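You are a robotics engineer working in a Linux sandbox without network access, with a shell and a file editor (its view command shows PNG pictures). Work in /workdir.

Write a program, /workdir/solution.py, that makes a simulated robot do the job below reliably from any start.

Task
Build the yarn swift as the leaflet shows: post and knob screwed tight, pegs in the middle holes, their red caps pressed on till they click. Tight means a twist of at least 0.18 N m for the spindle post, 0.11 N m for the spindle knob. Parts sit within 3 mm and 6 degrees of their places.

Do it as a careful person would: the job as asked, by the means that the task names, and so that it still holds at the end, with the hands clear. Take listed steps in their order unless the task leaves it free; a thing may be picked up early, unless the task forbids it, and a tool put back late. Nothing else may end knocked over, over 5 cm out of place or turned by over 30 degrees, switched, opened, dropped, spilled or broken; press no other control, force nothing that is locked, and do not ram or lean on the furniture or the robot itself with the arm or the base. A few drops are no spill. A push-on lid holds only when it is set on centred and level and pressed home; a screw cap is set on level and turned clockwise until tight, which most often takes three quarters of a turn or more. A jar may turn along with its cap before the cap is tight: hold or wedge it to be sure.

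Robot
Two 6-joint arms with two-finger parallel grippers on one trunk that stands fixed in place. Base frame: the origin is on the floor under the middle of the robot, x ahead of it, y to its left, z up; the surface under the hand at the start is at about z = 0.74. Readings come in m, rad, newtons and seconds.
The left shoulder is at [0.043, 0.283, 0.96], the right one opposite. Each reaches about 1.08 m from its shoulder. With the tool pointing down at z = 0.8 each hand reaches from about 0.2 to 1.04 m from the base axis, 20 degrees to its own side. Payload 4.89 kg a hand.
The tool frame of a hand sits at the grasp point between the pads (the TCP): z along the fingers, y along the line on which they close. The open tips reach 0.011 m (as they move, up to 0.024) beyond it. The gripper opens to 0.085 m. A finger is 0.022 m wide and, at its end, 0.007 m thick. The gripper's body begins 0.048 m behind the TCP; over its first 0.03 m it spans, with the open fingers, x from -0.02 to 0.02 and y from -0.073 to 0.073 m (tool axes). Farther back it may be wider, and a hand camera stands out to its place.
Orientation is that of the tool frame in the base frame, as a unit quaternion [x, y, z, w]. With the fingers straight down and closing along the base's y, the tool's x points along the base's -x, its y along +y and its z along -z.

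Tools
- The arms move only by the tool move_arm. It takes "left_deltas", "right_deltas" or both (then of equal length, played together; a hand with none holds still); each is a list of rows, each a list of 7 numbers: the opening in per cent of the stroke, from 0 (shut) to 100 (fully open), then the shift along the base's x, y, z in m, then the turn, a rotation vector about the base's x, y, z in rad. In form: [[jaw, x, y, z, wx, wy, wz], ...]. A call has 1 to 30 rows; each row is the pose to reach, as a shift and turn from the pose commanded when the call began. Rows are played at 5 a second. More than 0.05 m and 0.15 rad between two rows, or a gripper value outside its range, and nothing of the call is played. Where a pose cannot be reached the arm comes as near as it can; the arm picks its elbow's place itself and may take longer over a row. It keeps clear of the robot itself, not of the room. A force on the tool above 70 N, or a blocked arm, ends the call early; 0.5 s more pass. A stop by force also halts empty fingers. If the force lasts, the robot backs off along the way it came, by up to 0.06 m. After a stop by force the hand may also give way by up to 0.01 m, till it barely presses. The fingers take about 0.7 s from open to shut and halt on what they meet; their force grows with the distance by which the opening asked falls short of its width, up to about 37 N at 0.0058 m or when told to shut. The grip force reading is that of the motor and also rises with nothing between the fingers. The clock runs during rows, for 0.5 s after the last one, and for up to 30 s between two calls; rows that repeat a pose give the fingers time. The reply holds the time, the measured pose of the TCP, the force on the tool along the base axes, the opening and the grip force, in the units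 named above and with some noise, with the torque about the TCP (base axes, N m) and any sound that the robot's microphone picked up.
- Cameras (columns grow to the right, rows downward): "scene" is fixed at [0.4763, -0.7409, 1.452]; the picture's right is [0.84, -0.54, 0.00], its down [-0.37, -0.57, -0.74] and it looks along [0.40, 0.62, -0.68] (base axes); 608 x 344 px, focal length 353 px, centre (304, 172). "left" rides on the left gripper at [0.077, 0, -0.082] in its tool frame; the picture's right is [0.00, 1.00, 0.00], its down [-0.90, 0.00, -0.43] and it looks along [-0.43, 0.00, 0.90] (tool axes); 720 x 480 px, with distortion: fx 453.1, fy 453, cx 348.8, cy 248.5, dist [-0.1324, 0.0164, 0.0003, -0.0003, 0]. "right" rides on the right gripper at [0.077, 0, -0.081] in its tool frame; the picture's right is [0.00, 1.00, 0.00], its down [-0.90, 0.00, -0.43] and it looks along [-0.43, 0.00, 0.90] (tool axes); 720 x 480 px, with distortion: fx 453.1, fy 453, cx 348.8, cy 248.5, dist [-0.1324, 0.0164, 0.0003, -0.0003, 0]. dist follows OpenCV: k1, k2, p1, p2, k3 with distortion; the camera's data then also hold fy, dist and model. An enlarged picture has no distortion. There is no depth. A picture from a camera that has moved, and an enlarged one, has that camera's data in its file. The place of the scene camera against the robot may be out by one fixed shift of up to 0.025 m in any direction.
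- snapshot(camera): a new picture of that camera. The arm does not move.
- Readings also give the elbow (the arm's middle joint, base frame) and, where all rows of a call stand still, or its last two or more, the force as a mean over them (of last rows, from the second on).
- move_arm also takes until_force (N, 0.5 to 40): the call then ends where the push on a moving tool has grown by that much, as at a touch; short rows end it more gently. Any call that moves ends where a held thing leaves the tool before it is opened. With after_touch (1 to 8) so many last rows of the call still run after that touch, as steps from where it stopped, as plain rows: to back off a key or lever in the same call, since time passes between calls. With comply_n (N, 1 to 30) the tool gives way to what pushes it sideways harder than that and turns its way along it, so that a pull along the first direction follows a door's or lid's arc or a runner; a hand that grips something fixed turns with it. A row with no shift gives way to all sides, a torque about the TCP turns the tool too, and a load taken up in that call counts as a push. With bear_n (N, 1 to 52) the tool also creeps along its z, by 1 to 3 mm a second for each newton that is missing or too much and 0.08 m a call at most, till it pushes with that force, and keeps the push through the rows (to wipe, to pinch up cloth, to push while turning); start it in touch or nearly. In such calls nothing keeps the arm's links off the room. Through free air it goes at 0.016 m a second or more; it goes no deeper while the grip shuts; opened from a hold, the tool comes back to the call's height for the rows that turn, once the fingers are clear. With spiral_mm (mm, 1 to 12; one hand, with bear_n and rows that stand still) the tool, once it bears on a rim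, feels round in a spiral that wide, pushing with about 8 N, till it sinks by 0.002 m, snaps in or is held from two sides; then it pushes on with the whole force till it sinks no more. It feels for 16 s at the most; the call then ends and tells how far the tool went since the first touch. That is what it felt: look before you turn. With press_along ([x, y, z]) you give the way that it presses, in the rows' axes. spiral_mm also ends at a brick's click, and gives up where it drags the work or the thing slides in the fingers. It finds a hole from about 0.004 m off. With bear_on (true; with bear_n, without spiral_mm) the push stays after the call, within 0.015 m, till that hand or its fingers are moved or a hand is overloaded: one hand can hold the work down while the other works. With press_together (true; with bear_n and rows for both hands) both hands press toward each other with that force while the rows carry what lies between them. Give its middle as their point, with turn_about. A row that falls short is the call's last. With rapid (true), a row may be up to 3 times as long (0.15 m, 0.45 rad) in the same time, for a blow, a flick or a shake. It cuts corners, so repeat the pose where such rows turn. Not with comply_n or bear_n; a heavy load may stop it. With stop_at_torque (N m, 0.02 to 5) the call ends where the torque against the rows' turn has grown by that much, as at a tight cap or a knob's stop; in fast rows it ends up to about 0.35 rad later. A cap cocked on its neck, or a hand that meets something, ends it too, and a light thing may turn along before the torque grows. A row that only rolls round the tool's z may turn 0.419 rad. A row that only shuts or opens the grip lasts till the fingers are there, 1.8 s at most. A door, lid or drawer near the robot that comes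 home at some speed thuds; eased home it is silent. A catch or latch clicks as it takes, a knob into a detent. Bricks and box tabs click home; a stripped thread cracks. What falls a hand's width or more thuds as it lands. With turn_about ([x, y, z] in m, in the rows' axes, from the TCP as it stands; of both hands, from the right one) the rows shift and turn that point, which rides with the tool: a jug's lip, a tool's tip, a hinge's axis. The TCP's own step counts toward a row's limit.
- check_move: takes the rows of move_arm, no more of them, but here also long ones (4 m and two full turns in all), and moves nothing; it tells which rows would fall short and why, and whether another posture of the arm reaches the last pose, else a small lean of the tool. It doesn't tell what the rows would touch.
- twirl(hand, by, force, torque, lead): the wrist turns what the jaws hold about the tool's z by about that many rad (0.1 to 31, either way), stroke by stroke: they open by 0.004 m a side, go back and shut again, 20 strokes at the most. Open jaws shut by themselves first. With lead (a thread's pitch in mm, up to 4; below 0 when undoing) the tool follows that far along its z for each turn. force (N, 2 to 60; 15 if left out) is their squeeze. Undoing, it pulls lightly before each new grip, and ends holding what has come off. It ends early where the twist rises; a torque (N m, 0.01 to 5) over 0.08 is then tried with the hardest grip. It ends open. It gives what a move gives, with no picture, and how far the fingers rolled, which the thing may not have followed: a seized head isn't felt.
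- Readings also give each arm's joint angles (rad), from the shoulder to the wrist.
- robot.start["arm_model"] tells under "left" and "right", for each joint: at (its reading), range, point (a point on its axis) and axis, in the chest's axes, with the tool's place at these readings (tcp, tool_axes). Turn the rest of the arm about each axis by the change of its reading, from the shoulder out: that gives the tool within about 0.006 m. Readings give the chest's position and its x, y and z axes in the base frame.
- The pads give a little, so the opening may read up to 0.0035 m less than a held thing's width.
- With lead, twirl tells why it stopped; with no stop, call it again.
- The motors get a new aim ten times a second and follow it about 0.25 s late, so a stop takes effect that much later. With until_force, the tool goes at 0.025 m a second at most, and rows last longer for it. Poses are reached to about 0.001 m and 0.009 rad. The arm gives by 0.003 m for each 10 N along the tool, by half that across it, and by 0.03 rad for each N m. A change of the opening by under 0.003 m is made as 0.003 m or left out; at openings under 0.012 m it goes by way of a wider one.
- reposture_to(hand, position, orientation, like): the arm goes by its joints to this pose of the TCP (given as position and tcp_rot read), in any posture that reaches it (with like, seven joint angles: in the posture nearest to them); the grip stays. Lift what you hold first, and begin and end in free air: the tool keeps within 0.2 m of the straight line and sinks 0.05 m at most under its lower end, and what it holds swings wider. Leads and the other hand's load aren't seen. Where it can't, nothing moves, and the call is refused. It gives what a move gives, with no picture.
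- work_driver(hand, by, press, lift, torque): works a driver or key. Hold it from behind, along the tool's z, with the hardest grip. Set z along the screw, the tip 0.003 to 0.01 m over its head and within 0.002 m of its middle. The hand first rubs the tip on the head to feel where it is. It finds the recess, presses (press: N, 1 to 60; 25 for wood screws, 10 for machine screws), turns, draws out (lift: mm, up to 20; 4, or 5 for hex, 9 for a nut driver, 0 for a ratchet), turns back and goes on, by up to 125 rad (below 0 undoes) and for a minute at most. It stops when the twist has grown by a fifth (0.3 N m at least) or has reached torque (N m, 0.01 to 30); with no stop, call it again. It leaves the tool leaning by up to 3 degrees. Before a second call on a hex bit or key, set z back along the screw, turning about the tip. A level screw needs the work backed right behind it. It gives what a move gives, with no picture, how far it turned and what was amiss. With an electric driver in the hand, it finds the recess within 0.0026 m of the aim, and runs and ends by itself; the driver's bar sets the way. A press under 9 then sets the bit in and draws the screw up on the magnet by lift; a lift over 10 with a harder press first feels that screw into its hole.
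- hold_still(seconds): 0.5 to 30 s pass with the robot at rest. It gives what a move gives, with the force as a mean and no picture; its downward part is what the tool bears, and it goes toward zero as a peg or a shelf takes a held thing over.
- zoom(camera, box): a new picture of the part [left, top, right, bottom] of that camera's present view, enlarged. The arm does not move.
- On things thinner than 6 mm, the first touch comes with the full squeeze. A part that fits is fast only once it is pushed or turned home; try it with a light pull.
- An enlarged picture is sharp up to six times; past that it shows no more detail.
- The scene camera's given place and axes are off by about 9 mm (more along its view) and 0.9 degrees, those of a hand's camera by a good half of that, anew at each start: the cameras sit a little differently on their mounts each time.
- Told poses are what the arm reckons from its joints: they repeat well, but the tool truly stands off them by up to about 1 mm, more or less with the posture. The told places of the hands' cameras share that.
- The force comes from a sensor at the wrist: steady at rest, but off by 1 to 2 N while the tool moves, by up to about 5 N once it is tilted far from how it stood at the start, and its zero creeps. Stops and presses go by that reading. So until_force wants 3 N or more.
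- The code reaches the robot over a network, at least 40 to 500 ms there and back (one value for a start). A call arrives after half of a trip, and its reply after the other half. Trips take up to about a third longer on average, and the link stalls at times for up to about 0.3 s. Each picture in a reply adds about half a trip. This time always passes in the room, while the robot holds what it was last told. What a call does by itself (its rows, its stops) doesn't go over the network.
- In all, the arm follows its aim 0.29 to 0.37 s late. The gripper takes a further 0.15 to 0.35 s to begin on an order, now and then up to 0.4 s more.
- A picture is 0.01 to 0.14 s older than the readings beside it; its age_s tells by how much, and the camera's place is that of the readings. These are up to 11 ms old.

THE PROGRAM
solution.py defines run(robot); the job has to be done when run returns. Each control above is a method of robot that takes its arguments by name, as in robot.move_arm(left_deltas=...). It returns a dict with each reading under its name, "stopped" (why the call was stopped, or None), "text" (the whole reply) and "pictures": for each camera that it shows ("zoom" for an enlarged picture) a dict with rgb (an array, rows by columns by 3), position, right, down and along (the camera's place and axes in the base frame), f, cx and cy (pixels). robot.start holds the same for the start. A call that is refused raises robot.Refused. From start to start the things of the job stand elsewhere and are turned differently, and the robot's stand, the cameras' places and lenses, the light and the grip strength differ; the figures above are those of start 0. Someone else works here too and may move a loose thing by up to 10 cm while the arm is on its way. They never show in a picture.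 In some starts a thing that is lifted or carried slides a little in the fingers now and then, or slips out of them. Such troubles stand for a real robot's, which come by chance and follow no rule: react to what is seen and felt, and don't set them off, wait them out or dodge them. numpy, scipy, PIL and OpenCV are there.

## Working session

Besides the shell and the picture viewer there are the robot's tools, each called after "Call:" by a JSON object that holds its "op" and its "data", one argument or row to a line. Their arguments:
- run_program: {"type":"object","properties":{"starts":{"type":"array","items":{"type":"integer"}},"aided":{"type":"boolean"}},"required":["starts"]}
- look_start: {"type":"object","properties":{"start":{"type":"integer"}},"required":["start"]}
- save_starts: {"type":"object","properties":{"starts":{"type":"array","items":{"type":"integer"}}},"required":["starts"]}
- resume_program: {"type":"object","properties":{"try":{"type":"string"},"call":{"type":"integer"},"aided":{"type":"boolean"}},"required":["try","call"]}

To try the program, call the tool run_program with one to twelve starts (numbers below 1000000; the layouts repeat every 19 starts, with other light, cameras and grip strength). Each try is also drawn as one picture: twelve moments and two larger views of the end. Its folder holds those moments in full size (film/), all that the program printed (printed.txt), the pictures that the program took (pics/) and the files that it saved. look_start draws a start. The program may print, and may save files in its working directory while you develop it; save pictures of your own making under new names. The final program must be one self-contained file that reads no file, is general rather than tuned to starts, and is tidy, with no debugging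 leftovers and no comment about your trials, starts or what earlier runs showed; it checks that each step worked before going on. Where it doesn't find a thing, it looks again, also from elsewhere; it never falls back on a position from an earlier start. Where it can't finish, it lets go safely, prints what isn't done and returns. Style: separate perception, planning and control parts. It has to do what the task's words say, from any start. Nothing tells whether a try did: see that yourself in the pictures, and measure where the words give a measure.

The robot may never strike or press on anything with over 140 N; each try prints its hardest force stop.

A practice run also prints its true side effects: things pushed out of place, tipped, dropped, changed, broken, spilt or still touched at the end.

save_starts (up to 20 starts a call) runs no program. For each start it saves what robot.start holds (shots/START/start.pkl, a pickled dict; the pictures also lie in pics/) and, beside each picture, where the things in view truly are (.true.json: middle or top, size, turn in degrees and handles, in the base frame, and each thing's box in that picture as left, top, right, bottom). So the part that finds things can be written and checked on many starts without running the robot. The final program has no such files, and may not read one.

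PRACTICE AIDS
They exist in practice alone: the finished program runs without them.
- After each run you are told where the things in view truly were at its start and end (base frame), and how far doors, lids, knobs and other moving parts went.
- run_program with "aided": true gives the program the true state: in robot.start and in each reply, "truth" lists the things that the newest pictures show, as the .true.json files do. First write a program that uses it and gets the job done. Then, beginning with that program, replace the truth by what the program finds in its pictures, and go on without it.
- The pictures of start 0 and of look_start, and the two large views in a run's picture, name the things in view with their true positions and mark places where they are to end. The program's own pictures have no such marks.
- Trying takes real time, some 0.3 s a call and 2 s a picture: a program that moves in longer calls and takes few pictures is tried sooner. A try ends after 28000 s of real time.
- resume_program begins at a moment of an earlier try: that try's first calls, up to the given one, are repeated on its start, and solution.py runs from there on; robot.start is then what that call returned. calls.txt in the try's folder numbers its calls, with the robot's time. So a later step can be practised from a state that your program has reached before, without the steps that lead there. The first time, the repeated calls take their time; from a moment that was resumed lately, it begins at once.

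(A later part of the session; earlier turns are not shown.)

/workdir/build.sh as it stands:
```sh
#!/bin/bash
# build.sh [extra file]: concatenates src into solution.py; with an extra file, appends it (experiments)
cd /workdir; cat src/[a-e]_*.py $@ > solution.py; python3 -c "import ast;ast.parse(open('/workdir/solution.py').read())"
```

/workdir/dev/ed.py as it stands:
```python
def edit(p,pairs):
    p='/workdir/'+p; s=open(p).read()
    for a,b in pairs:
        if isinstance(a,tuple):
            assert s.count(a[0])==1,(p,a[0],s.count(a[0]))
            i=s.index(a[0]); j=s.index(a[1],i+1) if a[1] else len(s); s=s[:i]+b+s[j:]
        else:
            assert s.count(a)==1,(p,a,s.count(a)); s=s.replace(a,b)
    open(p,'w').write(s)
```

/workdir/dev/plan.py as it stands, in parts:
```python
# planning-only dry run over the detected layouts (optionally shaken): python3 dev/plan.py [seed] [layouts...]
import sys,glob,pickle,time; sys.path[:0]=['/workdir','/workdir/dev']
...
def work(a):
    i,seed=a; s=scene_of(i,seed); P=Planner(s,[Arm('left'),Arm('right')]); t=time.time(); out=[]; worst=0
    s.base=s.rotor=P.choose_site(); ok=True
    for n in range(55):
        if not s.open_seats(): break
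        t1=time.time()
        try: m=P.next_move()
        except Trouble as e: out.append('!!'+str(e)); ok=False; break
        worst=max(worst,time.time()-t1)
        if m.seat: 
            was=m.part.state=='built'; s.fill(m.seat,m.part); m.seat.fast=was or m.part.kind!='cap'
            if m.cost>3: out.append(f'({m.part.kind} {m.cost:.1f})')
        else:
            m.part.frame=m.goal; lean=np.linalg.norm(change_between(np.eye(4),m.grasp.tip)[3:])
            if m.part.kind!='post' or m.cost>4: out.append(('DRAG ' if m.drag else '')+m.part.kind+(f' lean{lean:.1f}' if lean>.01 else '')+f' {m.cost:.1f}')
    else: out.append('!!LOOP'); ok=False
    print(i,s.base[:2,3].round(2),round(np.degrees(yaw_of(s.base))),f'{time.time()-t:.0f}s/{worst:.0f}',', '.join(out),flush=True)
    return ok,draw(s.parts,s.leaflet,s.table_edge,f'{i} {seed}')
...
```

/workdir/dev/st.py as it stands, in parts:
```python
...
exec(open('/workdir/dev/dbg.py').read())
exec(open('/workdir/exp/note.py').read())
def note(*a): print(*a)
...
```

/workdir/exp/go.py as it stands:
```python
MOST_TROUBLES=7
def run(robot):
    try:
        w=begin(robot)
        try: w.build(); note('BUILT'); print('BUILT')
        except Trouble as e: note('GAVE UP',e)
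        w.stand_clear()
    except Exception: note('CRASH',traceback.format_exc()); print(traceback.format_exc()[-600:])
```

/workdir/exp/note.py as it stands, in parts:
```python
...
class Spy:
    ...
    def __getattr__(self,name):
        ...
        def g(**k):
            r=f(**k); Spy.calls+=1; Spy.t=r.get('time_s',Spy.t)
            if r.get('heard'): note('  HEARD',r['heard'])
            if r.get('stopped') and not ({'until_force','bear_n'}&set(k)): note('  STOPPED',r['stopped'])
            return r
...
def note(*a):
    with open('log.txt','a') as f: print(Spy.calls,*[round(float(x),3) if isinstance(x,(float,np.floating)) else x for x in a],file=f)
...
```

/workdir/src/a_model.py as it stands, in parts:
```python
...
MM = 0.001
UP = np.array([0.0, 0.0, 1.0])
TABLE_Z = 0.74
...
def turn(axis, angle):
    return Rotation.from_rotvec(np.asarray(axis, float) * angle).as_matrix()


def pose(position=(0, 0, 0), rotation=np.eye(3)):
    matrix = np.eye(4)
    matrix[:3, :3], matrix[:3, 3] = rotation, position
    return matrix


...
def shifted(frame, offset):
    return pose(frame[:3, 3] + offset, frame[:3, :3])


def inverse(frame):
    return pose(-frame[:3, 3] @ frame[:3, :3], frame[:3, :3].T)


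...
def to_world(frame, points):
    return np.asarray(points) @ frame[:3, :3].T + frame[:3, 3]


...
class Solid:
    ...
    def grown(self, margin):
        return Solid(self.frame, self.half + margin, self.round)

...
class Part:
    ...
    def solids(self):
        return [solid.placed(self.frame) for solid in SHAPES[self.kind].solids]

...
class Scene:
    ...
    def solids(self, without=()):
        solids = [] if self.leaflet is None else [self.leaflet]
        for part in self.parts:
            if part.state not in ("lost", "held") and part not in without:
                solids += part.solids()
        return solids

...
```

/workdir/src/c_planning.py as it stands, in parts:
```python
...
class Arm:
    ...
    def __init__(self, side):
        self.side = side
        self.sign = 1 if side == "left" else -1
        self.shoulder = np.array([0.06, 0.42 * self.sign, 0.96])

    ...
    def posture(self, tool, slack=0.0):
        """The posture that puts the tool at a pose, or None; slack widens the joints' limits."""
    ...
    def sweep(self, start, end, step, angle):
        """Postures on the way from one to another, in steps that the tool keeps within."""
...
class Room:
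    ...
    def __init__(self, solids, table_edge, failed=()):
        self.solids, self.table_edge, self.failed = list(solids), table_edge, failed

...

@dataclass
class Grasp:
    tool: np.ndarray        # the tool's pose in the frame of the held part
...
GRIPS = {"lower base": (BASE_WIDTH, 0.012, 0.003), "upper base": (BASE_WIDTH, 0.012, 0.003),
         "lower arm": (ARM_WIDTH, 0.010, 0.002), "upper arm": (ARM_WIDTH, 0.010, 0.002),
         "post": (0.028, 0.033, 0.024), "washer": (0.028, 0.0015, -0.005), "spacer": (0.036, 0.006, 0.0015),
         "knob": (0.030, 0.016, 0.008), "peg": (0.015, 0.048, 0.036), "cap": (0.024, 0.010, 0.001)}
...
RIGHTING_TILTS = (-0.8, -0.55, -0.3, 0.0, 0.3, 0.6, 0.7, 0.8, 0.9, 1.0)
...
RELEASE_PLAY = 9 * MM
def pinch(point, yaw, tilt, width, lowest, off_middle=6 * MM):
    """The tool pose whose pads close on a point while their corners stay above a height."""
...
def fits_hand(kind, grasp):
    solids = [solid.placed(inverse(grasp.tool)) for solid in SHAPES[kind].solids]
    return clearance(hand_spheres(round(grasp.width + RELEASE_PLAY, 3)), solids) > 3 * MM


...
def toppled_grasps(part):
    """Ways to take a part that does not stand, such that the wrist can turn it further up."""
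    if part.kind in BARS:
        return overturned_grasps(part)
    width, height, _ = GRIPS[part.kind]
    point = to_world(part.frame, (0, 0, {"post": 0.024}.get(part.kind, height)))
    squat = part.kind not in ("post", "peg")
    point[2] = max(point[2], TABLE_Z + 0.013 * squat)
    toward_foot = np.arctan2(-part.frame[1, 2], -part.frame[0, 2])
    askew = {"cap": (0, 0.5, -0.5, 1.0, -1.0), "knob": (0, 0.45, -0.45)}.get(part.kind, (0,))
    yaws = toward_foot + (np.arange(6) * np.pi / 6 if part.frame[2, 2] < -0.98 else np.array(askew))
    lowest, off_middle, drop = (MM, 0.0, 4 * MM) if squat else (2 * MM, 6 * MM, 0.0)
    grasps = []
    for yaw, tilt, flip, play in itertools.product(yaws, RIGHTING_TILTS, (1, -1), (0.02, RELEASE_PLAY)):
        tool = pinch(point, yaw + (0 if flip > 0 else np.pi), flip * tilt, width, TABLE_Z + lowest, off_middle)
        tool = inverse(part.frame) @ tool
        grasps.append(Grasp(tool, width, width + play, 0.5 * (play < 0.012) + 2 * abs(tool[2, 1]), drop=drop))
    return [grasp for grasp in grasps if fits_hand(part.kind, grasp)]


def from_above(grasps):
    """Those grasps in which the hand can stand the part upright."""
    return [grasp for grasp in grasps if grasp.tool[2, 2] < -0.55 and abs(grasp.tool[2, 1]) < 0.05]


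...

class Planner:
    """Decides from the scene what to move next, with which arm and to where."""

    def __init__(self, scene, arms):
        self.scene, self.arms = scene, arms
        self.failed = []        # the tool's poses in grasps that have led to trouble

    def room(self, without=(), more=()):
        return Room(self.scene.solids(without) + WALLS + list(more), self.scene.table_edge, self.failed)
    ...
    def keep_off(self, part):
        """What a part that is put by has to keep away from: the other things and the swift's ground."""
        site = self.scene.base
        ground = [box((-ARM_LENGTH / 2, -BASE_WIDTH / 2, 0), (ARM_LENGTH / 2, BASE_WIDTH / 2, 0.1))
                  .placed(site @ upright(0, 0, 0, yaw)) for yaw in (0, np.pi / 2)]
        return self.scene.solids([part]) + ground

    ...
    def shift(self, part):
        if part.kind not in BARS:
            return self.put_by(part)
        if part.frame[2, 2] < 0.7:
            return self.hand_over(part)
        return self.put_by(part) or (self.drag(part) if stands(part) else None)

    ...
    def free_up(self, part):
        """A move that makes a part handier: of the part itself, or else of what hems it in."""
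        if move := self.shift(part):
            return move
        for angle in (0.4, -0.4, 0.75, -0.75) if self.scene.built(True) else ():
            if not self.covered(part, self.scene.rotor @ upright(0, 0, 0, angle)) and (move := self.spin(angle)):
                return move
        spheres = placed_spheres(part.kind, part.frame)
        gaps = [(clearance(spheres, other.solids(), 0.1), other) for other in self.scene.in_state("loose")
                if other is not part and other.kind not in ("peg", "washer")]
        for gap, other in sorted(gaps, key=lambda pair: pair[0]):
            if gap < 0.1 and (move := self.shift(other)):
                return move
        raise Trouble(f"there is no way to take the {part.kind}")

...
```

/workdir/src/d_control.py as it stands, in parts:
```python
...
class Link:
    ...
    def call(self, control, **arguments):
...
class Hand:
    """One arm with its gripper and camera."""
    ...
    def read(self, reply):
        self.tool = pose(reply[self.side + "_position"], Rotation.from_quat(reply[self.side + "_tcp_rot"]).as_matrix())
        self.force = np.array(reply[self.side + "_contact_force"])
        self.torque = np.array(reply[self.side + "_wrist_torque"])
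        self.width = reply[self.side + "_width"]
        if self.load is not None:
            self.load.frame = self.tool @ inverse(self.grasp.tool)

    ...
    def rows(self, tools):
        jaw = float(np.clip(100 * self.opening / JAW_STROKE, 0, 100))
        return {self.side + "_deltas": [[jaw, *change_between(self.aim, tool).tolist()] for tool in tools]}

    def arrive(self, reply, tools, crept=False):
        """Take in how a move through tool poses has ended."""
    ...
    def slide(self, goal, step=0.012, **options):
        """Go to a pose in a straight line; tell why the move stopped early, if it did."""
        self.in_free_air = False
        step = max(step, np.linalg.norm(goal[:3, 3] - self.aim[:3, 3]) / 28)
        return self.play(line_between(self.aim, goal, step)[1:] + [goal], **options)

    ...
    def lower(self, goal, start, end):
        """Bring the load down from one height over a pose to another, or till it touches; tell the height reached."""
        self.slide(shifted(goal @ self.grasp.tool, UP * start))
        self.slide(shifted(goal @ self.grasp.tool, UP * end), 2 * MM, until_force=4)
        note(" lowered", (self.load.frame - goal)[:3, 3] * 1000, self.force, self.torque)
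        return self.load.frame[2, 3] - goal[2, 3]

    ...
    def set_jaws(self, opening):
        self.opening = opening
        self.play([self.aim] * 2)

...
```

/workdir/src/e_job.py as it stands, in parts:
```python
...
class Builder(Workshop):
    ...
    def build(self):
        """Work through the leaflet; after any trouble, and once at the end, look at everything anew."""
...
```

```bash
cd /workdir && python3 - <<'E'
exec(open('dev/ed.py').read())
edit('src/c_planning.py',[
('''    def __init__(self, scene, arms):
        self.scene, self.arms = scene, arms
        self.failed = []        # the tool's poses in grasps that have led to trouble
''','''    scene: Scene
    arms: list
    failed: list = field(default_factory=list)      # the tool's poses in grasps that have led to trouble
    spared: list = field(default_factory=list)      # solids in which nothing may be put down
'''),
('class Planner:','@dataclass\nclass Planner:'),
('''        return self.scene.solids([part]) + ground''','''        return self.scene.solids([part]) + ground + self.spared'''),
('''            if gap < 0.1 and (move := self.shift(other)):
''','''            spared = [solid.grown(gap) for solid in part.solids()]
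            if gap < 0.1 and (move := replace(self, spared=spared).shift(other)):
'''),
])
E
cat dev/draw.py | head -30; time timeout 570 python3 dev/topple.py 14 peg:1.571:0
```

```text
import numpy as np,cv2
COL={'lower base':(120,40,20),'upper base':(170,90,60),'lower arm':(230,170,40),'upper arm':(240,220,130),'post':(0,120,255),'washer':(200,200,0),'spacer':(255,255,255),'knob':(60,0,60),'peg':(250,160,160),'cap':(255,0,0),'rack':(70,70,70),'holder':(70,70,70)}
def draw(parts,leaf,edge,title,S=230):
    H,W=int(0.85*S),int(1.6*S); im=np.full((H,W,3),(120,170,120),np.uint8)
    P=lambda p:(int((0.85-p[1])*S*16),int((1.35-p[0])*S*16))
    im[int((1.35-edge)*S):]=(150,150,150)
    for y in (.42,-.42): cv2.circle(im,P((.06,y)),int(.92*S*16),(90,130,200),1,cv2.LINE_AA,4)
    def poly(s,c):
        pts=s.spheres()[:,:3]; cv2.fillConvexPoly(im,cv2.convexHull(np.array([P(p) for p in pts],np.int32)),c,cv2.LINE_AA,4)
    c=leaf.frame[:3,3]; a=leaf.frame[:3,1]*leaf.half[1]; b=c-leaf.frame[:3,0]*leaf.half[0]-leaf.frame[:3,2]*0.085
    cv2.line(im,P(b-a),P(b+a),(255,255,255),2,cv2.LINE_AA,4)
    for p in sorted(parts,key=lambda p:p.frame[2,3] if p.frame is not None else 0):
        if p.frame is not None:
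            for s in p.solids(): poly(s,COL[p.kind])
    cv2.putText(im,title,(3,14),0,0.5,(0,0,0),1); im[:,0]=0; im[0]=0
    return im
peg 1.571 0.0 0 L 16 [ 0.87 -0.27] 0s peg SEAT 0.6>0.97 c1.4
peg 1.571 0.0 1 L 8 [ 0.84 -0.2 ] 3s lower arm drag 0.0>0.0 c2.4 | peg by 0.3>0.3 c0.6 | lower arm drag 0.0>0.0 c2.4 | peg SEAT 0.8>0.77 c0.7
peg 1.571 0.0 2 L 15 [ 0.86 -0.24] 6s cap by 0.15>0.15 c1.4 | cap by 0.0>0.0 c0.4 | !!there is no way to take the peg
peg 1.571 0.0 4 L 13 [ 0.91 -0.16] 2s lower arm drag 0.0>0.0 c2.4 | peg by 0.7>0.87 c1.1 | cap by 0.72>0.72 c3.8 | lower arm drag 0.0>0.0 c2.4 | peg SEAT 0.0>0.0 c0.2
peg 1.571 0.0 3 L 15 [ 0.79 -0.22] 7s cap by 0.15>0.15 c1.4 | cap by 0.0>0.0 c0.4 | cap by 0.0>0.0 c0.3 | !!there is no way to take the peg
peg 1.571 0.0 6 L 8 [ 0.84 -0.21] 2s lower arm drag 0.0>0.0 c2.4 | peg by 0.0>0.0 c0.5 | lower arm drag 0.0>0.0 c2.4 | peg SEAT 0.6>0.97 c0.6
peg 1.571 0.0 7 L 17 [ 0.84 -0.24] 2s peg by 0.0>0.0 c1.3 | peg SEAT 0.6>0.97 c0.9
peg 1.571 0.0 8 L 13 [ 0.74 -0.19] 6s cap by 0.15>0.15 c1.5 | cap by 0.15>0.15 c0.8 | !!there is no way to take the peg
peg 1.571 0.0 9 L 8 [ 0.8 -0.2] 0s peg SEAT 0.6>0.97 c1.3
peg 1.571 0.0 5 L 12 [ 0.82 -0.12] 12s cap by 0.0>0.0 c0.7 | lower arm drag 0.0>0.0 c2.4 | peg by 0.0>0.0 c0.6 | cap by 0.0>0.0 c1.3 | lower arm drag 0.0>0.0 c2.4
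peg 1.571 0.0 10 L 14 [ 0.95 -0.29] 2s peg by 0.0>0.0 c0.5 | peg SEAT 0.8>0.77 c0.7
peg 1.571 0.0 11 L 2 [ 0.85 -0.26] 3s lower arm drag 0.0>0.0 c2.4 | peg by 0.0>0.0 c0.9 | lower arm drag 0.0>0.0 c2.5 | peg SEAT 0.6>0.97 c0.7
peg 1.571 0.0 13 L 17 [ 0.84 -0.14] 0s peg SEAT 0.6>0.97 c0.5
peg 1.571 0.0 12 L 11 [ 0.86 -0.25] 6s lower arm drag 0.0>0.0 c2.4 | peg by 0.3>0.3 c0.4 | lower arm drag 0.0>0.0 c2.4 | peg by 0.55>0.55 c0.7 | peg SEAT 0.6>0.97 c1.9
real	0m29.792s
user	0m53.692s
sys	0m0.111s
```

View /tmp/a.png

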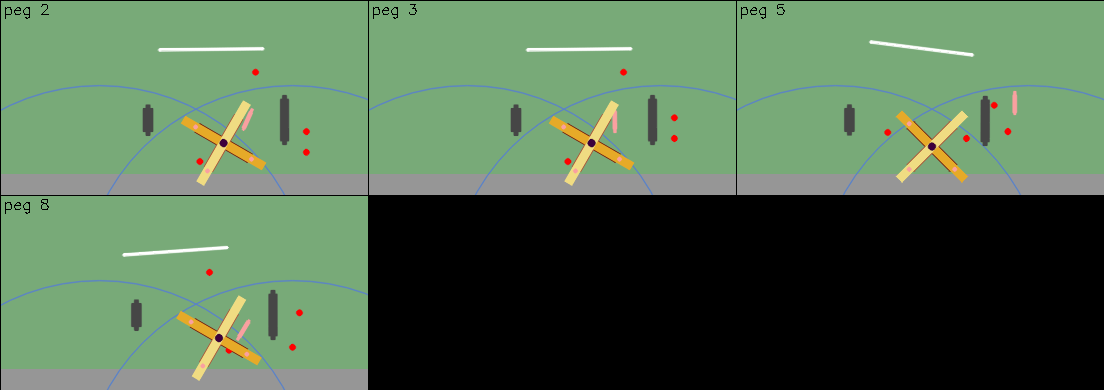

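```bash
cd /workdir && python3 - <<'E'
exec(open('dev/ed.py').read())
edit('src/c_planning.py',[
(('''    width, height, _ = GRIPS[part.kind]
    point = to_world''','''def from_above('''),
'''    width, height, _ = GRIPS[part.kind]
    heights = {"post": (0.024,), "peg": (height, 0.068, 0.008)}.get(part.kind, (height,))
    askew = {"cap": (0, 0.5, -0.5, 1.0, -1.0), "knob": (0, 0.45, -0.45)}.get(part.kind, (0,))
    toward_foot = np.arctan2(-part.frame[1, 2], -part.frame[0, 2])
    yaws = toward_foot + (np.arange(6) * np.pi / 6 if part.frame[2, 2] < -0.98 else np.array(askew))
    squat = part.kind not in ("post", "peg")
    lowest, off_middle, drop = (MM, 0.0, 4 * MM) if squat else (2 * MM, 6 * MM, 0.0)
    grasps = []
    for z, yaw, tilt, flip, play in itertools.product(heights, yaws, RIGHTING_TILTS, (1, -1), (0.02, RELEASE_PLAY)):
        point = to_world(part.frame, UP * z)
        point[2] = max(point[2], TABLE_Z + 0.013 * squat)
        tool = inverse(part.frame) @ pinch(point, yaw + np.pi * (flip < 0), flip * tilt, width, TABLE_Z + lowest, off_middle)
        cost = 0.5 * (play < 0.012) + 2 * abs(tool[2, 1]) + 40 * abs(z - heights[0])
        grasps.append(Grasp(tool, width, width + play, cost, drop=drop))
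    return [grasp for grasp in grasps if fits_hand(part.kind, grasp)]


'''),
])
s=open('dev/plan.py').read()
s=s.replace("""            if m.cost>3:""","""            if was and m.part.kind=='cap':
                if m.partner: m.partner.seat.fast=True; out.append(f'P{m.grasp.cost:.1f}/{m.partner.grasp.cost:.1f}')
                else: out.append('SINGLE')
            if m.cost>3:""")
open('dev/plan.py','w').write(s)
E
time timeout 578 python3 dev/plan.py 0
```

```text
1 [ 0.73 -0.1 ] 60 79s/22 upper base 1.2, cap 0.3, cap 2.0, P0.0/0.0, P0.0/0.0
0 [ 0.73 -0.08] 60 89s/27 upper base 1.3, cap 0.5, knob 2.1, P0.0/0.0, P0.0/0.0
2 [ 0.73 -0.08] 60 77s/23 upper base 1.2, P0.0/0.0, P0.0/0.0
3 [ 0.72 -0.04] 45 70s/17 upper base 1.2, P0.0/0.0, P0.0/0.0
5 [ 0.73 -0.1 ] 60 78s/22 upper base 1.2, P0.0/0.0, P0.0/0.0
4 [ 0.73 -0.12] 60 91s/26 upper base 1.8, cap 0.5, P0.0/0.0, P0.0/0.0
6 [ 0.73 -0.12] 60 73s/17 upper base 1.0, knob 0.7, cap 2.1, P0.0/0.0, P0.0/0.0
7 [ 0.73 -0.08] 60 78s/20 upper base 1.3, cap 0.5, cap 1.9, P0.0/0.0, P0.0/0.0
8 [ 0.73 -0.1 ] 60 92s/26 upper base 1.2, cap 0.5, knob 1.0, P0.0/0.0, P0.0/0.0
9 [ 0.73 -0.04] 60 92s/22 upper base 1.3, cap 0.6, cap 0.5, cap 0.7, lower arm lean0.1 2.1, P0.0/0.0, P0.0/0.0
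10 [ 0.73 -0.1 ] 60 85s/22 upper base 1.0, cap 1.0, P0.0/0.0, P0.0/0.0
12 [0.72 0.  ] 45 78s/19 upper base 1.2, cap 0.5, knob 0.6, P0.0/0.0, P0.0/0.0
real	9m38.011s
user	0m0.519s
sys	0m0.074s
```

```bash
cd /workdir && head -5 runs/047_start5/printed.txt; ls runs/047_start5 | head -30 | tr '\n' ' '; python3 - <<'E'
import pickle,glob
for f in sorted(glob.glob('/workdir/shots/*/start.pkl'),key=lambda f:int(f.split('/')[-2])):
    s=pickle.load(open(f,'rb')); print(f.split('/')[-2],s['left_position'],s['right_position'], list(s) if f.split('/')[-2]=='0' else '')
E
```

```text
BUILT
calls.txt film film.png log.txt pics printed.txt solution.py state_111.z state_128.z state_201.z state_219.z state_237.z state_260.z state_285.z state_304.z state_383.z state_392.z state_444.z state_472.z state_497.z state_52.z state_530.z state_551.z state_565.z state_589.z state_603.z state_630.z state_643.z state_664.z state_677.z 0 [0.5489, 0.2252, 0.9833] [0.6451, -0.2124, 1.0224] ['stopped', 'text', 'time_s', 'left_position', 'left_tcp_rot', 'left_contact_force', 'left_wrist_torque', 'left_width', 'left_grip_force', 'left_joint angles', 'left_elbow', 'right_position', 'right_tcp_rot', 'right_contact_force', 'right_wrist_torque', 'right_width', 'right_grip_force', 'right_joint angles', 'right_elbow', 'chest position', 'chest axes', 'pictures', 'arm_model']
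1 [0.5793, 0.2382, 1.0303] [0.6406, -0.1709, 1.0055] 
2 [0.5412, 0.1468, 0.9932] [0.5487, -0.3265, 0.9951] 
3 [0.4992, 0.2551, 1.0432] [0.6151, -0.2639, 1.0784] 
4 [0.59, 0.262, 1.0895] [0.6244, -0.2182, 1.0754] 
5 [0.5437, 0.2438, 1.0471] [0.7089, -0.3844, 1.0297] 
6 [0.5386, 0.1538, 1.0029] [0.512, -0.304, 1.0493] 
7 [0.6062, 0.3241, 1.0221] [0.5112, -0.2304, 1.0397] 
8 [0.6921, 0.3006, 1.0252] [0.5767, -0.3144, 1.0157] 
9 [0.5943, 0.2752, 0.9908] [0.4189, -0.5704, 1.1051] 
10 [0.7186, 0.2938, 0.984] [0.6709, -0.2031, 1.0383] 
11 [0.5416, 0.2444, 1.0048] [0.6556, -0.2396, 1.0846] 
12 [0.5934, 0.2955, 1.0583] [0.4099, -0.5929, 1.0408] 
13 [0.5859, 0.2091, 1.0055] [0.6537, -0.3509, 1.0074] 
14 [0.5295, 0.1835, 0.9833] [0.559, -0.306, 1.0109] 
15 [0.578, 0.1692, 1.0576] [0.3866, -0.6258, 1.0213] 
16 [0.5848, 0.3085, 0.9825] [0.5397, -0.1528, 1.0452] 
17 [0.5903, 0.2462, 1.0219] [0.3965, -0.5958, 1.0424] 
18 [0.5495, 0.3877, 1.0318] [0.6208, -0.1362, 1.0564] 
```

```bash
cd /workdir && python3 - <<'E'
import pickle,glob
ids={tuple(pickle.load(open(f,'rb'))['left_position']):int(f.split('/')[-2]) for f in glob.glob('/workdir/shots/*/start.pkl')}
open('/workdir/exp/drops.py','w').write('IDS='+repr(ids)+'''
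# practice only: open the fingers during a carry.  PLAN[start] = [(kind, n-th carry, share of the way or 'lean')]
_follow=Hand.follow; _count={}
def follow(self,stops):
    if self.load is not None:
        k=self.load.kind; _count[k]=_count.get(k,0)+1
        for kind,n,how in PLAN.get(IDS.get(tuple(self.link.robot.start['left_position'])),[]):
            if kind==k and n==_count[k]:
                note('INJECT',kind,how); keep=self.opening
                if how=='lean':
                    p=self.pads; a=self.load.frame[:3,0]
                    for s in (1,-1):
                        t=pose(p+UP*.02,turn(a,s*1.1))@shifted(self.aim,-p)
                        if self.arm.posture(t,.1) is not None: break
                    self.slide(t); self.opening=.085; self.play([self.aim]*4); self.opening=keep
                    self.slide(shifted(self.aim,UP*.05))
                else:
                    way=stops[:1]+[q for a,b in zip(stops,stops[1:]) for q in self.arm.sweep(a,b,.02,.08)]; i=int(len(way)*how)
                    if i>18: self.play([self.arm.tool(q) for q in way[:i-18]])
                    tools=[self.arm.tool(q) for q in way[max(i-18,0):i+6]]; rows=self.rows(tools)
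                    for r in rows[self.side+'_deltas'][-6:]: r[0]=min(100,r[0]+20)
                    self.arrive(self.link.call('move_arm',**rows),tools)
                    self.set_jaws(keep)
                self.play([self.aim]*4)
    return _follow(self,stops)
Hand.follow=follow
''')
s=open('/workdir/exp/note.py').read()
s=s.replace("if r.get('heard'): note('  HEARD',r['heard'])","if r.get('heard'): note('  HEARD',name,r['heard'],[l for l in r['text'].split('\\n') if 'snap' in l.lower()][:2] if 'snap' in r['heard'] else '')")
open('/workdir/exp/note.py','w').write(s)
E
cat > exp/p48.py <<'E'
PLAN={0:[('cap',3,.5)],1:[('lower base',1,'lean')],2:[('peg',3,.5)],3:[('upper arm',1,'lean')],4:[('knob',1,.5)],11:[('post',2,.5)],15:[('lower arm',1,.4)],16:[('upper base',2,.4)],13:[('spacer',1,.5),('washer',2,.5)]}
E
sed -i 's/MOST_TROUBLES=7/MOST_TROUBLES=6/' exp/go.py; ./build.sh exp/note.py exp/drops.py exp/p48.py exp/go.py && python3 -c "import solution"
```

```text
(no output)
```

Call:
{"op": "run_program", "data": {
  "starts": [0,1,2,3,4,7,8,11,13,14,15,16],
  "aided": true
}}

```text
start 0: the program ran to its end; ended at 1674 s after 736 calls; force stops 0; side effects: none; picture: runs/048_start0/film.png
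truly, at the start (base frame, m): 
truly, at the end (base frame, m): studded foot bar middle [0.734, -0.075, 0.756], turned -114.0 degrees; cross foot bar middle [0.734, -0.074, 0.751], turned 157.0 degrees; swift arm middle [0.734, -0.075, 0.824], turned -113.0 degrees; swift arm middle [0.734, -0.075, 0.824], turned -23.0 degrees; brass washer middle [0.734, -0.074, 0.834], turned -109.0 degrees; yarn peg middle [0.68, -0.204, 0.866], turned -38.0 degrees; yarn peg middle [0.606, -0.019, 0.866], turned -69.0 degrees; yarn peg middle [0.863, -0.13, 0.866], turned -97.0 degrees; yarn peg middle [0.788, 0.054, 0.866], turned -68.0 degrees; spindle post middle [0.734, -0.075, 0.804], turned 160.0 degrees; spindle knob middle [0.734, -0.075, 0.849], turned 32.0 degrees; peg cap middle [0.606, -0.019, 0.918], turned -91.0 degrees; peg cap middle [0.863, -0.13, 0.918], turned 97.0 degrees; peg cap middle [0.68, -0.204, 0.918], turned -138.0 degrees; peg cap middle [0.788, 0.054, 0.918], turned -113.0 degrees
Looking again: the cap left the right hand
BUILT

start 1: the program ran to its end; ended at 549 s after 244 calls; force stops 0; side effects: none; picture: runs/048_start1/film.png
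truly, at the start (base frame, m): 
truly, at the end (base frame, m): 
Looking again: the lower base left the right hand
Looking again: the lower base is not where it was
Looking again: there is no way to take the post
Looking again: there is no way to take the post
Looking again: there is no way to take the post
Looking again: there is no way to take the post
Looking again: there is no way to take the post

start 2: the program ran to its end; ended at 1338 s after 599 calls; force stops 0; side effects: none; picture: runs/048_start2/film.png
truly, at the start (base frame, m): 
truly, at the end (base frame, m): studded foot bar middle [0.748, -0.077, 0.756], turned 60.0 degrees; cross foot bar middle [0.748, -0.077, 0.751], turned 151.0 degrees; swift arm middle [0.748, -0.078, 0.824], turned 58.0 degrees; swift arm middle [0.748, -0.078, 0.824], turned -32.0 degrees; brass washer middle [0.748, -0.077, 0.834], turned -122.0 degrees; yarn peg middle [0.674, -0.196, 0.866], turned -77.0 degrees; yarn peg middle [0.756, -0.129, 0.785], turned -79.0 degrees; yarn peg middle [0.868, -0.152, 0.865], turned -78.0 degrees; yarn peg middle [0.63, -0.004, 0.867], turned -62.0 degrees; spindle post middle [0.748, -0.077, 0.804], turned 153.0 degrees; spindle knob middle [0.748, -0.077, 0.849], turned -36.0 degrees; peg cap middle [0.711, -0.242, 0.75], turned -144.0 degrees; peg cap middle [0.823, -0.216, 0.75], turned 158.0 degrees; peg cap middle [0.909, -0.267, 0.75], turned -52.0 degrees; peg cap middle [0.946, -0.126, 0.75], turned -166.0 degrees
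Looking again: the lower base left the right hand
Looking again: the peg left the right hand
Looking again: there is no way to take the peg
Looking again: there is no way to take the peg
Looking again: there is no way to take the peg
Looking again: there is no way to take the peg
Looking again: there is no way to take the peg

start 3: the program ran to its end; ended at 938 s after 358 calls; force stops 0; side effects: none; picture: runs/048_start3/film.png
truly, at the start (base frame, m): 
truly, at the end (base frame, m): 
Looking again: there is no way to take the lower arm
Looking again: there is no way to take the lower arm
Looking again: there is no way to take the lower arm
Looking again: there is no way to take the lower arm
Looking again: there is no way to take the lower arm
Looking again: there is no way to take the lower arm
Looking again: there is no way to take the lower arm

start 4: the program ran to its end; ended at 1548 s after 726 calls; force stops 0; side effects: none; picture: runs/048_start4/film.png
truly, at the start (base frame, m): 
truly, at the end (base frame, m): studded foot bar middle [0.73, -0.123, 0.756], turned -117.0 degrees; cross foot bar middle [0.73, -0.123, 0.751], turned 154.0 degrees; swift arm middle [0.73, -0.124, 0.824], turned -117.0 degrees; swift arm middle [0.73, -0.123, 0.824], turned -27.0 degrees; brass washer middle [0.73, -0.124, 0.834], turned -121.0 degrees; yarn peg middle [0.666, -0.248, 0.866], turned -72.0 degrees; yarn peg middle [0.794, 0.0, 0.866], turned -57.0 degrees; yarn peg middle [0.854, -0.187, 0.867], turned -87.0 degrees; yarn peg middle [0.605, -0.06, 0.865], turned -72.0 degrees; spindle post middle [0.73, -0.123, 0.804], turned -8.0 degrees; spindle knob middle [0.73, -0.123, 0.849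], turned -140.0 degrees; peg cap middle [0.854, -0.187, 0.919], turned -98.0 degrees; peg cap middle [0.604, -0.06, 0.917], turned -1.0 degrees; peg cap middle [0.666, -0.248, 0.918], turned -87.0 degrees; peg cap middle [0.794, 0.0, 0.918], turned 125.0 degrees
Looking again: the lower arm lies another way
Looking again: the knob left the right hand
Looking again: the knob could not be gripped
BUILT

start 7: the program ran to its end; ended at 1725 s after 703 calls; force stops 0; side effects: none; picture: runs/048_start7/film.png
truly, at the start (base frame, m): 
truly, at the end (base frame, m): studded foot bar middle [0.725, -0.068, 0.756], turned 59.0 degrees; cross foot bar middle [0.725, -0.068, 0.751], turned 150.0 degrees; swift arm middle [0.726, -0.068, 0.824], turned 49.0 degrees; swift arm middle [0.725, -0.068, 0.824], turned -41.0 degrees; brass washer middle [0.725, -0.068, 0.834], turned -125.0 degrees; yarn peg middle [0.634, -0.174, 0.866], turned -28.0 degrees; yarn peg middle [0.619, 0.023, 0.865], turned 18.0 degrees; yarn peg middle [1.048, 0.013, 0.748], turned 29.0 degrees; yarn peg middle [0.818, 0.038, 0.866], turned -49.0 degrees; spindle post middle [0.725, -0.068, 0.804], turned -58.0 degrees; spindle knob middle [0.725, -0.068, 0.849], turned 74.0 degrees; peg cap middle [0.689, 0.061, 0.75], turned 43.0 degrees; peg cap middle [0.768, -0.196, 0.75], turned -65.0 degrees; peg cap middle [0.833, -0.224, 0.75], turned 127.0 degrees; peg cap middle [1.041, -0.204, 0.75], turned -70.0 degrees
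Looking again: the upper base left the right hand
Looking again: the post left the left hand
Looking again: the peg is not seen in its seat
Looking again: there is no way to take the peg
Looking again: there is no way to take the peg
Looking again: there is no way to take the peg
Looking again: there is no way to take the peg

start 8: the program ran to its end; ended at 1026 s after 362 calls; force stops 0; side effects: none; picture: runs/048_start8/film.png
truly, at the start (base frame, m): 
truly, at the end (base frame, m): 
Looking again: there is no way to take the lower arm
Looking again: there is no way to take the lower arm
Looking again: there is no way to take the lower arm
Looking again: there is no way to take the lower arm
Looking again: there is no way to take the lower arm
Looking again: there is no way to take the lower arm
Looking again: there is no way to take the lower arm

start 11: the program ran to its end; ended at 1547 s after 708 calls; force stops 0; side effects: none; picture: runs/048_start11/film.png
truly, at the start (base frame, m): 
truly, at the end (base frame, m): studded foot bar middle [0.731, -0.103, 0.756], turned 59.0 degrees; cross foot bar middle [0.731, -0.103, 0.751], turned 150.0 degrees; swift arm middle [0.732, -0.103, 0.824], turned 58.0 degrees; swift arm middle [0.732, -0.103, 0.824], turned -32.0 degrees; brass washer middle [0.732, -0.103, 0.834], turned -122.0 degrees; yarn peg middle [0.658, -0.221, 0.866], turned -62.0 degrees; yarn peg middle [0.614, -0.028, 0.867], turned -47.0 degrees; yarn peg middle [0.85, -0.177, 0.865], turned -77.0 degrees; yarn peg middle [0.807, 0.016, 0.866], turned -62.0 degrees; spindle post middle [0.731, -0.103, 0.804], turned -171.0 degrees; spindle knob middle [0.731, -0.103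, 0.849], turned 33.0 degrees; peg cap middle [0.658, -0.221, 0.918], turned 121.0 degrees; peg cap middle [0.851, -0.177, 0.917], turned -93.0 degrees; peg cap middle [0.614, -0.028, 0.919], turned 0.0 degrees; peg cap middle [0.807, 0.016, 0.918], turned -172.0 degrees
Looking again: the post left the left hand
BUILT

start 13: the simulator could not run this start; take another

start 14: the program ran to its end; ended at 1447 s after 720 calls; force stops 0; side effects: none; picture: runs/048_start14/film.png
truly, at the start (base frame, m): 
truly, at the end (base frame, m): studded foot bar middle [0.732, -0.102, 0.756], turned -115.0 degrees; cross foot bar middle [0.732, -0.102, 0.751], turned 156.0 degrees; swift arm middle [0.732, -0.102, 0.824], turned 65.0 degrees; swift arm middle [0.732, -0.103, 0.824], turned -25.0 degrees; brass washer middle [0.732, -0.103, 0.834], turned -116.0 degrees; yarn peg middle [0.673, -0.229, 0.866], turned -85.0 degrees; yarn peg middle [0.605, -0.044, 0.867], turned -70.0 degrees; yarn peg middle [0.859, -0.162, 0.866], turned -85.0 degrees; yarn peg middle [0.791, 0.024, 0.866], turned -70.0 degrees; spindle post middle [0.732, -0.102, 0.804], turned 157.0 degrees; spindle knob middle [0.732, -0.102, 0.849], turned -113.0 degrees; peg cap middle [0.673, -0.229, 0.918], turned -70.0 degrees; peg cap middle [0.859, -0.162, 0.918], turned 169.0 degrees; peg cap middle [0.605, -0.044, 0.918], turned -86.0 degrees; peg cap middle [0.791, 0.024, 0.918], turned 82.0 degrees
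Looking again: the lower base is not where it was
Looking again: the lower base left the right hand
BUILT

start 15: the program ran to its end; ended at 1123 s after 493 calls; force stops 0; side effects: none; picture: runs/048_start15/film.png
truly, at the start (base frame, m): 
truly, at the end (base frame, m): studded foot bar middle [0.73, -0.118, 0.756], turned 61.0 degrees; cross foot bar middle [0.73, -0.118, 0.751], turned -28.0 degrees; swift arm middle [0.73, -0.118, 0.824], turned 62.0 degrees; swift arm middle [0.731, -0.118, 0.824], turned 152.0 degrees; brass washer middle [0.73, -0.118, 0.834], turned -120.0 degrees; yarn peg middle [0.755, -0.385, 0.793], turned -90.0 degrees; yarn peg middle [0.805, -0.385, 0.793], turned -90.0 degrees; yarn peg middle [0.855, -0.385, 0.793], turned -90.0 degrees; yarn peg middle [0.905, -0.385, 0.793], turned -90.0 degrees; spindle post middle [0.73, -0.118, 0.804], turned -8.0 degrees; spindle knob middle [0.697, -0.057, 0.755], turned 45.0 degrees; peg cap middle [0.691, 0.121, 0.75], turned 85.0 degrees; peg cap middle [0.765, -0.316, 0.75], turned 162.0 degrees; peg cap middle [0.76, -0.236, 0.75], turned -125.0 degrees; peg cap middle [1.038, -0.259, 0.75], turned -98.0 degrees
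Looking again: the cap could not be gripped
Looking again: the lower arm left the left hand
Looking again: there is no way to take the knob
Looking again: there is no way to take the knob
Looking again: there is no way to take the knob
Looking again: there is no way to take the knob
Looking again: there is no way to take the knob

start 16: the program ran to its end; ended at 1798 s after 825 calls; force stops 0; side effects: none; picture: runs/048_start16/film.png
truly, at the start (base frame, m): 
truly, at the end (base frame, m): studded foot bar middle [0.735, -0.101, 0.756], turned 68.0 degrees; cross foot bar middle [0.735, -0.101, 0.751], turned 159.0 degrees; swift arm middle [0.735, -0.101, 0.824], turned -112.0 degrees; swift arm middle [0.735, -0.101, 0.824], turned -22.0 degrees; brass washer middle [0.735, -0.1, 0.834], turned -113.0 degrees; yarn peg middle [0.682, -0.23, 0.866], turned -75.0 degrees; yarn peg middle [0.606, -0.048, 0.867], turned -46.0 degrees; yarn peg middle [0.865, -0.154, 0.866], turned -98.0 degrees; yarn peg middle [0.788, 0.029, 0.866], turned -68.0 degrees; spindle post middle [0.735, -0.101, 0.804], turned 162.0 degrees; spindle knob middle [0.735, -0.101, 0.849], turned 171.0 degrees; peg cap middle [0.606, -0.048, 0.919], turned 19.0 degrees; peg cap middle [0.865, -0.154, 0.917], turned -32.0 degrees; peg cap middle [0.682, -0.23, 0.918], turned -86.0 degrees; peg cap middle [0.788, 0.029, 0.918], turned 74.0 degrees
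Looking again: the upper base left the right hand
Looking again: the upper base is not where it was
Looking again: the upper base is not where it was
Looking again: the upper base is not where it was
Looking again: the upper base is not where it was
Looking again: the lower arm lies another way
BUILT
```

```bash
cd /workdir
for s in 3 8; do echo == $s; grep -v "check\|  firm\|slid?\| stroke\|tighten\|STATE" runs/048_start$s/log.txt | cut -c1-160 | head -70; done
```

```text
== 3
34 right [ 2.42  3.19 -0.56 -2.32  4.05 -4.14] [array([799.72, 310.22, 754.46]), array([859.9 , 310.17, 754.48])] 0.807
52 left [ 2.82  1.46  1.96 -2.67  8.24  3.41] [array([800.41, 310.54, 754.66]), array([860.58, 310.45, 754.46])] 0.785
52   other pose lower base 0.742 0.432 [ 0.87 -0.04  0.76] [0. 1. 0.]
52  found? lower base [ 0.88 -0.04  0.74] [0. 0. 1.] 0.742 849
52   other pose upper base 0.732 0.625 [ 0.74 -0.02  0.76] [ 0.  0. -1.]
52  found? upper base [ 0.74 -0.02  0.74] [0. 0. 1.] 0.732 626
52   other pose lower arm 0.636 0.698 [0.9  0.53 0.76] [ 0.  0. -1.]
52  found? lower arm [0.9  0.53 0.76] [ 0.  0. -1.] 0.698 526
52   other pose upper arm 0.71 0.785 [ 0.83 -0.37  0.76] [ 0.  0. -1.]
52  found? upper arm [ 0.83 -0.37  0.76] [ 0.  0. -1.] 0.785 585
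52  small cap 0.834
52  found? cap [ 1.04 -0.41  0.74] [0. 0. 1.] 1.0 108
52  small cap 0.757
52  found? cap [ 0.94 -0.22  0.74] [0. 0. 1.] 0.985 131
52  small cap 0.681
52  found? cap [ 0.66 -0.2   0.74] [0. 0. 1.] 1.0 94
52  small cap 0.604
52  found? cap [ 0.71 -0.2   0.74] [0. 0. 1.] 1.0 160
52  small knob 0.894
52  found? knob [0.86 0.19 0.74] [0. 0. 1.] 0.942 242
52  small spacer 0.847
52  found? spacer [0.93 0.22 0.74] [0. 0. 1.] 0.88 275
52  small post 0.718
52   other pose post 0.219 0.752 [0.69 0.32 0.75] [-1.  0.  0.]
52  found? post [0.69 0.32 0.75] [-1.  0.  0.] 0.752 311
52 site [ 0.72 -0.04] 0.785
52 PICK upper base by right 0.0 1.154 [ 0.74 -0.02  0.74] [ 0.36  0.93  1.2   0.    0.   -1.26]
57 inspect upper base [-0.52  0.31  0.  ] 0.828 192
59  down None [ 0.7  -0.48 -0.06]
60  closed 40.0 [-0.4 -0.3  0. ]
63 in hand upper base [-0.2   0.3  -0.   -0.   -0.51  3.12] 0.93 115
67 in hand upper base [ 1.11  0.13 -0.    0.    2.18  1.49] 0.991 112
69  lowered [ 0.56 -0.07 -0.1 ] [-0.5 -0.5 -0.4] [ 0.1  -0.19  0.04]
71 PICK lower base seat right 0.247 1.058 [ 0.88 -0.04  0.74] [0.26 1.23 0.58 0.   0.   2.18]
75 inspect lower base [-0.5   0.61  0.  ] 0.903 360
77  down None [ 0.22 -0.53 -0.46]
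78  closed 40.0 [-0.2 -0.3  0.2]
81 in hand lower base [ 0.08 -0.35 -0.    0.01 -3.86 -3.51] 0.81 242
85 in hand lower base [-0.72  0.77 -0.    0.   -4.02 -1.73] 0.806 248
87  lowered [ 1.04 -0.1   0.29] [-0.7 -0.3  0.1] [ 0.12 -0.12  0.08]
91 inspect lower base [-0.27 -0.04  0.  ] 0.894 359
91 PICK upper base seat right 0.66 1.306 [ 0.81 -0.48  0.74] [-0.24  0.98  1.09  0.    0.   -0.24]
95 inspect upper base [-0.07  0.01  0.  ] 0.938 178
97  down None [ 0.41 -0.02  0.24]
98  closed 40.0 [ 0.3 -0.2  0.3]
101 in hand upper base [ 0.76  0.49  0.   -0.    2.65 -0.27] 0.976 124
105 in hand upper base [ 0.05 -0.03  0.    0.    1.75  1.31] 0.928 125
106 swift False [-0.37  0.7   0.  ] 0.004 0.816 217
107 seat upper base [ 0.01 -0.09  0.  ] 0.892 167
110  lowered [ 1.17 -0.16 11.15] [-0.2 -0.4 -1.6] [ 0.01 -0.08  0.02]
111  SPIRAL [ 4.43  1.25 -3.2 ] [-2.   2.6  4.2] [-0.17 -0.02 -0.04]
115 inspect upper base [ 0.12 -0.51  0.  ] 0.971 170
115 PICK post by left 0.0 0.339 [0.69 0.32 0.75] [-0.06  0.7   2.09  0.54  0.27 -0.42]
120 inspect post [-0.59  0.19  0.  ] 0.789 365
122  down None [ 0.16 -0.71 -0.01]
123  closed 28.0 [-1.   1.3  0.6]
126 in hand post [-0.12  0.64  0.    0.    1.98 -0.28] 0.892 353
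130 in hand post [-1.06 -0.3  -0.   -0.    0.02  0.58] 0.949 295
132  lowered [ 0.23 -0.46 -1.08] [ 1.8 -1.3 -0.2] [ 0.09  0.2  -0.25]
134 PICK post seat left 0.0 0.391 [0.69 0.33 0.74] [0.07 0.62 1.74 0.   0.   0.07]
137 inspect post [0.24 0.11 0.  ] 0.831 373
139  down None [ 0.34 -0.65  0.26]
140  closed 27.6 [-0.6  0.8  2.8]
143 in hand post [ 0.13  0.92  0.    0.   -0.99  0.03] 0.944 234
147 in hand post [ 0.39  0.08  0.   -0.   -0.19  0.04] 0.929 238
148 swift False [ 0.63 -0.2   0.  ] -0.001 0.869 358
149 seat post [0.02 0.23 0.  ] 0.923 26
152  lowered [-0.11 -0.3   5.8 ] [-0.5  1.1  0.8] [-0.13 -0.03  0.02]
211 swift False [ 0.63 -0.39  0.  ] 0.034 0.711 387
211 PICK washer seat left 0.0 1.456 [0.8  0.31 0.75] [0.03 0.84 1.35 0.   0.   0.03]
== 8
34 right [  5.56  -4.83  -5.32  -6.6  -14.17  -4.73] [array([799.6 , 260.53, 754.36]), array([859.64, 260.51, 754.53])] 0.791
52 left [ 0.6   4.29 -7.46 -2.01 -5.05  1.34] [array([800.18, 261.06, 755.21]), array([860.35, 261.1 , 754.96])] 0.742
52   other pose lower base 0.679 0.44 [ 0.85 -0.09  0.77] [-0.    0.5  -0.87]
52  found? lower base [ 0.86 -0.1   0.74] [0. 0. 1.] 0.679 850
52   other pose upper base 0.656 0.534 [ 0.71 -0.04  0.76] [ 0.  0. -1.]
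52  found? upper base [ 0.71 -0.04  0.74] [0. 0. 1.] 0.656 497
52   other pose lower arm 0.591 0.637 [0.93 0.43 0.76] [ 0.  0. -1.]
52  found? lower arm [0.93 0.43 0.76] [ 0.  0. -1.] 0.637 485
52   other pose upper arm 0.543 0.553 [ 0.87 -0.43  0.76] [ 0.  0. -1.]
52   other pose upper arm 0.543 0.637 [ 0.87 -0.43  0.74] [-0.01  0.04  1.  ]
52  found? upper arm [ 0.87 -0.43  0.74] [0. 0. 1.] 0.543 947
52  small cap 0.836
52  found? cap [ 0.99 -0.3   0.74] [0. 0. 1.] 1.0 159
52  small cap 0.816
52  found? cap [ 0.87 -0.27  0.74] [0. 0. 1.] 0.99 199
52  small cap 0.746
52  found? cap [ 0.68 -0.22  0.74] [0. 0. 1.] 1.0 99
52  small cap 0.744
52  found? cap [ 0.74 -0.26  0.74] [0. 0. 1.] 0.959 171
52  small knob 0.899
52  found? knob [0.94 0.08 0.74] [0. 0. 1.] 0.893 197
52  small spacer 0.841
52  found? spacer [0.65 0.14 0.74] [0. 0. 1.] 0.77 183
52  small post 0.696
52   other pose post 0.178 0.722 [0.72 0.26 0.75] [-1.  0.  0.]
52  found? post [0.72 0.26 0.75] [-1.  0.  0.] 0.722 515
52 site [ 0.73 -0.1 ] 1.047
52 PICK upper base by left 0.0 1.197 [ 0.71 -0.04  0.74] [-0.45  0.96  1.13  0.    0.    1.27]
55 inspect upper base [-0.68  0.73  0.  ] 0.779 195
57  down None [0.08 0.4  0.14]
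58  closed 39.9 [ 0.   0.  -0.1]
61 in hand upper base [ 0.19 -0.72  0.   -0.    0.53 -6.87] 0.975 118
65 in hand upper base [-0.64  1.42 -0.    0.    1.2   1.73] 0.983 120
67  lowered [ 0.28 -0.16  0.1 ] [-0.4  0.2  0.2] [-0.03 -0.23  0.01]
69 PICK cap by right 0.0 0.519 [ 0.68 -0.22  0.74] [0.11 0.68 1.69 0.   0.   0.11]
72 inspect cap [-0.71  0.2   0.  ] 1.0 86
74  down None [-0.03  0.23 -0.21]
75  closed 22.7 [ 0.4  0.2 -0.2]
77 in hand cap [-0.18  0.33  0.    0.    0.    0.  ] 1.0 42
79 in hand cap [0.19 0.51 0.   0.   0.   0.01] 0.952 42
81  lowered [-0.2  -0.27  0.1 ] [-0.2  0.   1. ] [ 0.01 -0.04  0.01]
83 PICK lower base seat right 0.247 0.7 [ 0.86 -0.1   0.74] [ 0.25  1.18  0.69  0.    0.   -0.85]
86 inspect lower base [-1.42 -0.53  0.  ] 0.831 349
88  down None [ 0.23 -0.53 -0.16]
89  closed 39.9 [-0.5  0.   0.1]
92 in hand lower base [-0.29  0.69  0.    0.   -5.94 -1.81] 0.831 248
95 in hand lower base [ 0.17  0.14 -0.   -0.   -5.9   1.55] 0.846 247
97  lowered [0.42 0.25 0.04] [0.6 1.1 0.5] [-0.23  0.15  0.02]
101 inspect lower base [-0.03 -0.21  0.  ] 0.834 350
101 PICK upper base seat left 0.96 1.29 [0.84 0.18 0.74] [-0.13  1.07  0.96  0.15  0.02 -0.13]
106 inspect upper base [-0.38  0.05  0.  ] 0.932 176
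108  down None [-0.3   0.04 -0.55]
109  closed 39.9 [ 0.7 -0.2  0.5]
112 in hand upper base [ 0.37  0.01  0.   -0.01  2.87 -5.87] 0.971 140
115 in hand upper base [0.14 0.12 0.   0.   0.88 1.25] 0.907 140
116 swift False [0.89 0.38 0.  ] 0.0 0.811 217
117 seat upper base [-0.08  0.    0.  ] 0.94 167
120  lowered [ 0.21 -0.08 -0.1 ] [0.1 0.2 0. ] [-0.16 -0.16  0.02]
124 inspect upper base [ 0.35 -0.13  0.  ] 0.94 166
124 PICK post by left 0.0 0.714 [0.72 0.26 0.75] [ 0.19  0.77  1.59 -0.21 -0.57 -1.19]
127 inspect post [0.89 0.45 0.  ] 0.812 266
129  down None [-0.06  0.04 -0.01]
130  closed 28.0 [-0.4 -0.9  0.9]
133 in hand post [ 0.2   0.15 -0.   -0.   -1.55  3.87] 0.924 119
137 in hand post [ 1.1   0.69  0.   -0.    2.36 -0.94] 0.958 119
139  lowered [0.8  0.08 0.39] [-0.7 -0.9  0.3] [ 0.04 -0.12  0.09]
141 PICK post seat left 0.0 0.379 [0.69 0.27 0.74] [-0.03  0.64  1.7   0.    0.   -0.03]
144 inspect post [ 0.55 -0.23  0.  ] 0.851 383
146  down None [ 0.75  0.35 -0.34]
147  closed 27.3 [-0.8 -0.1 -0.2]
```

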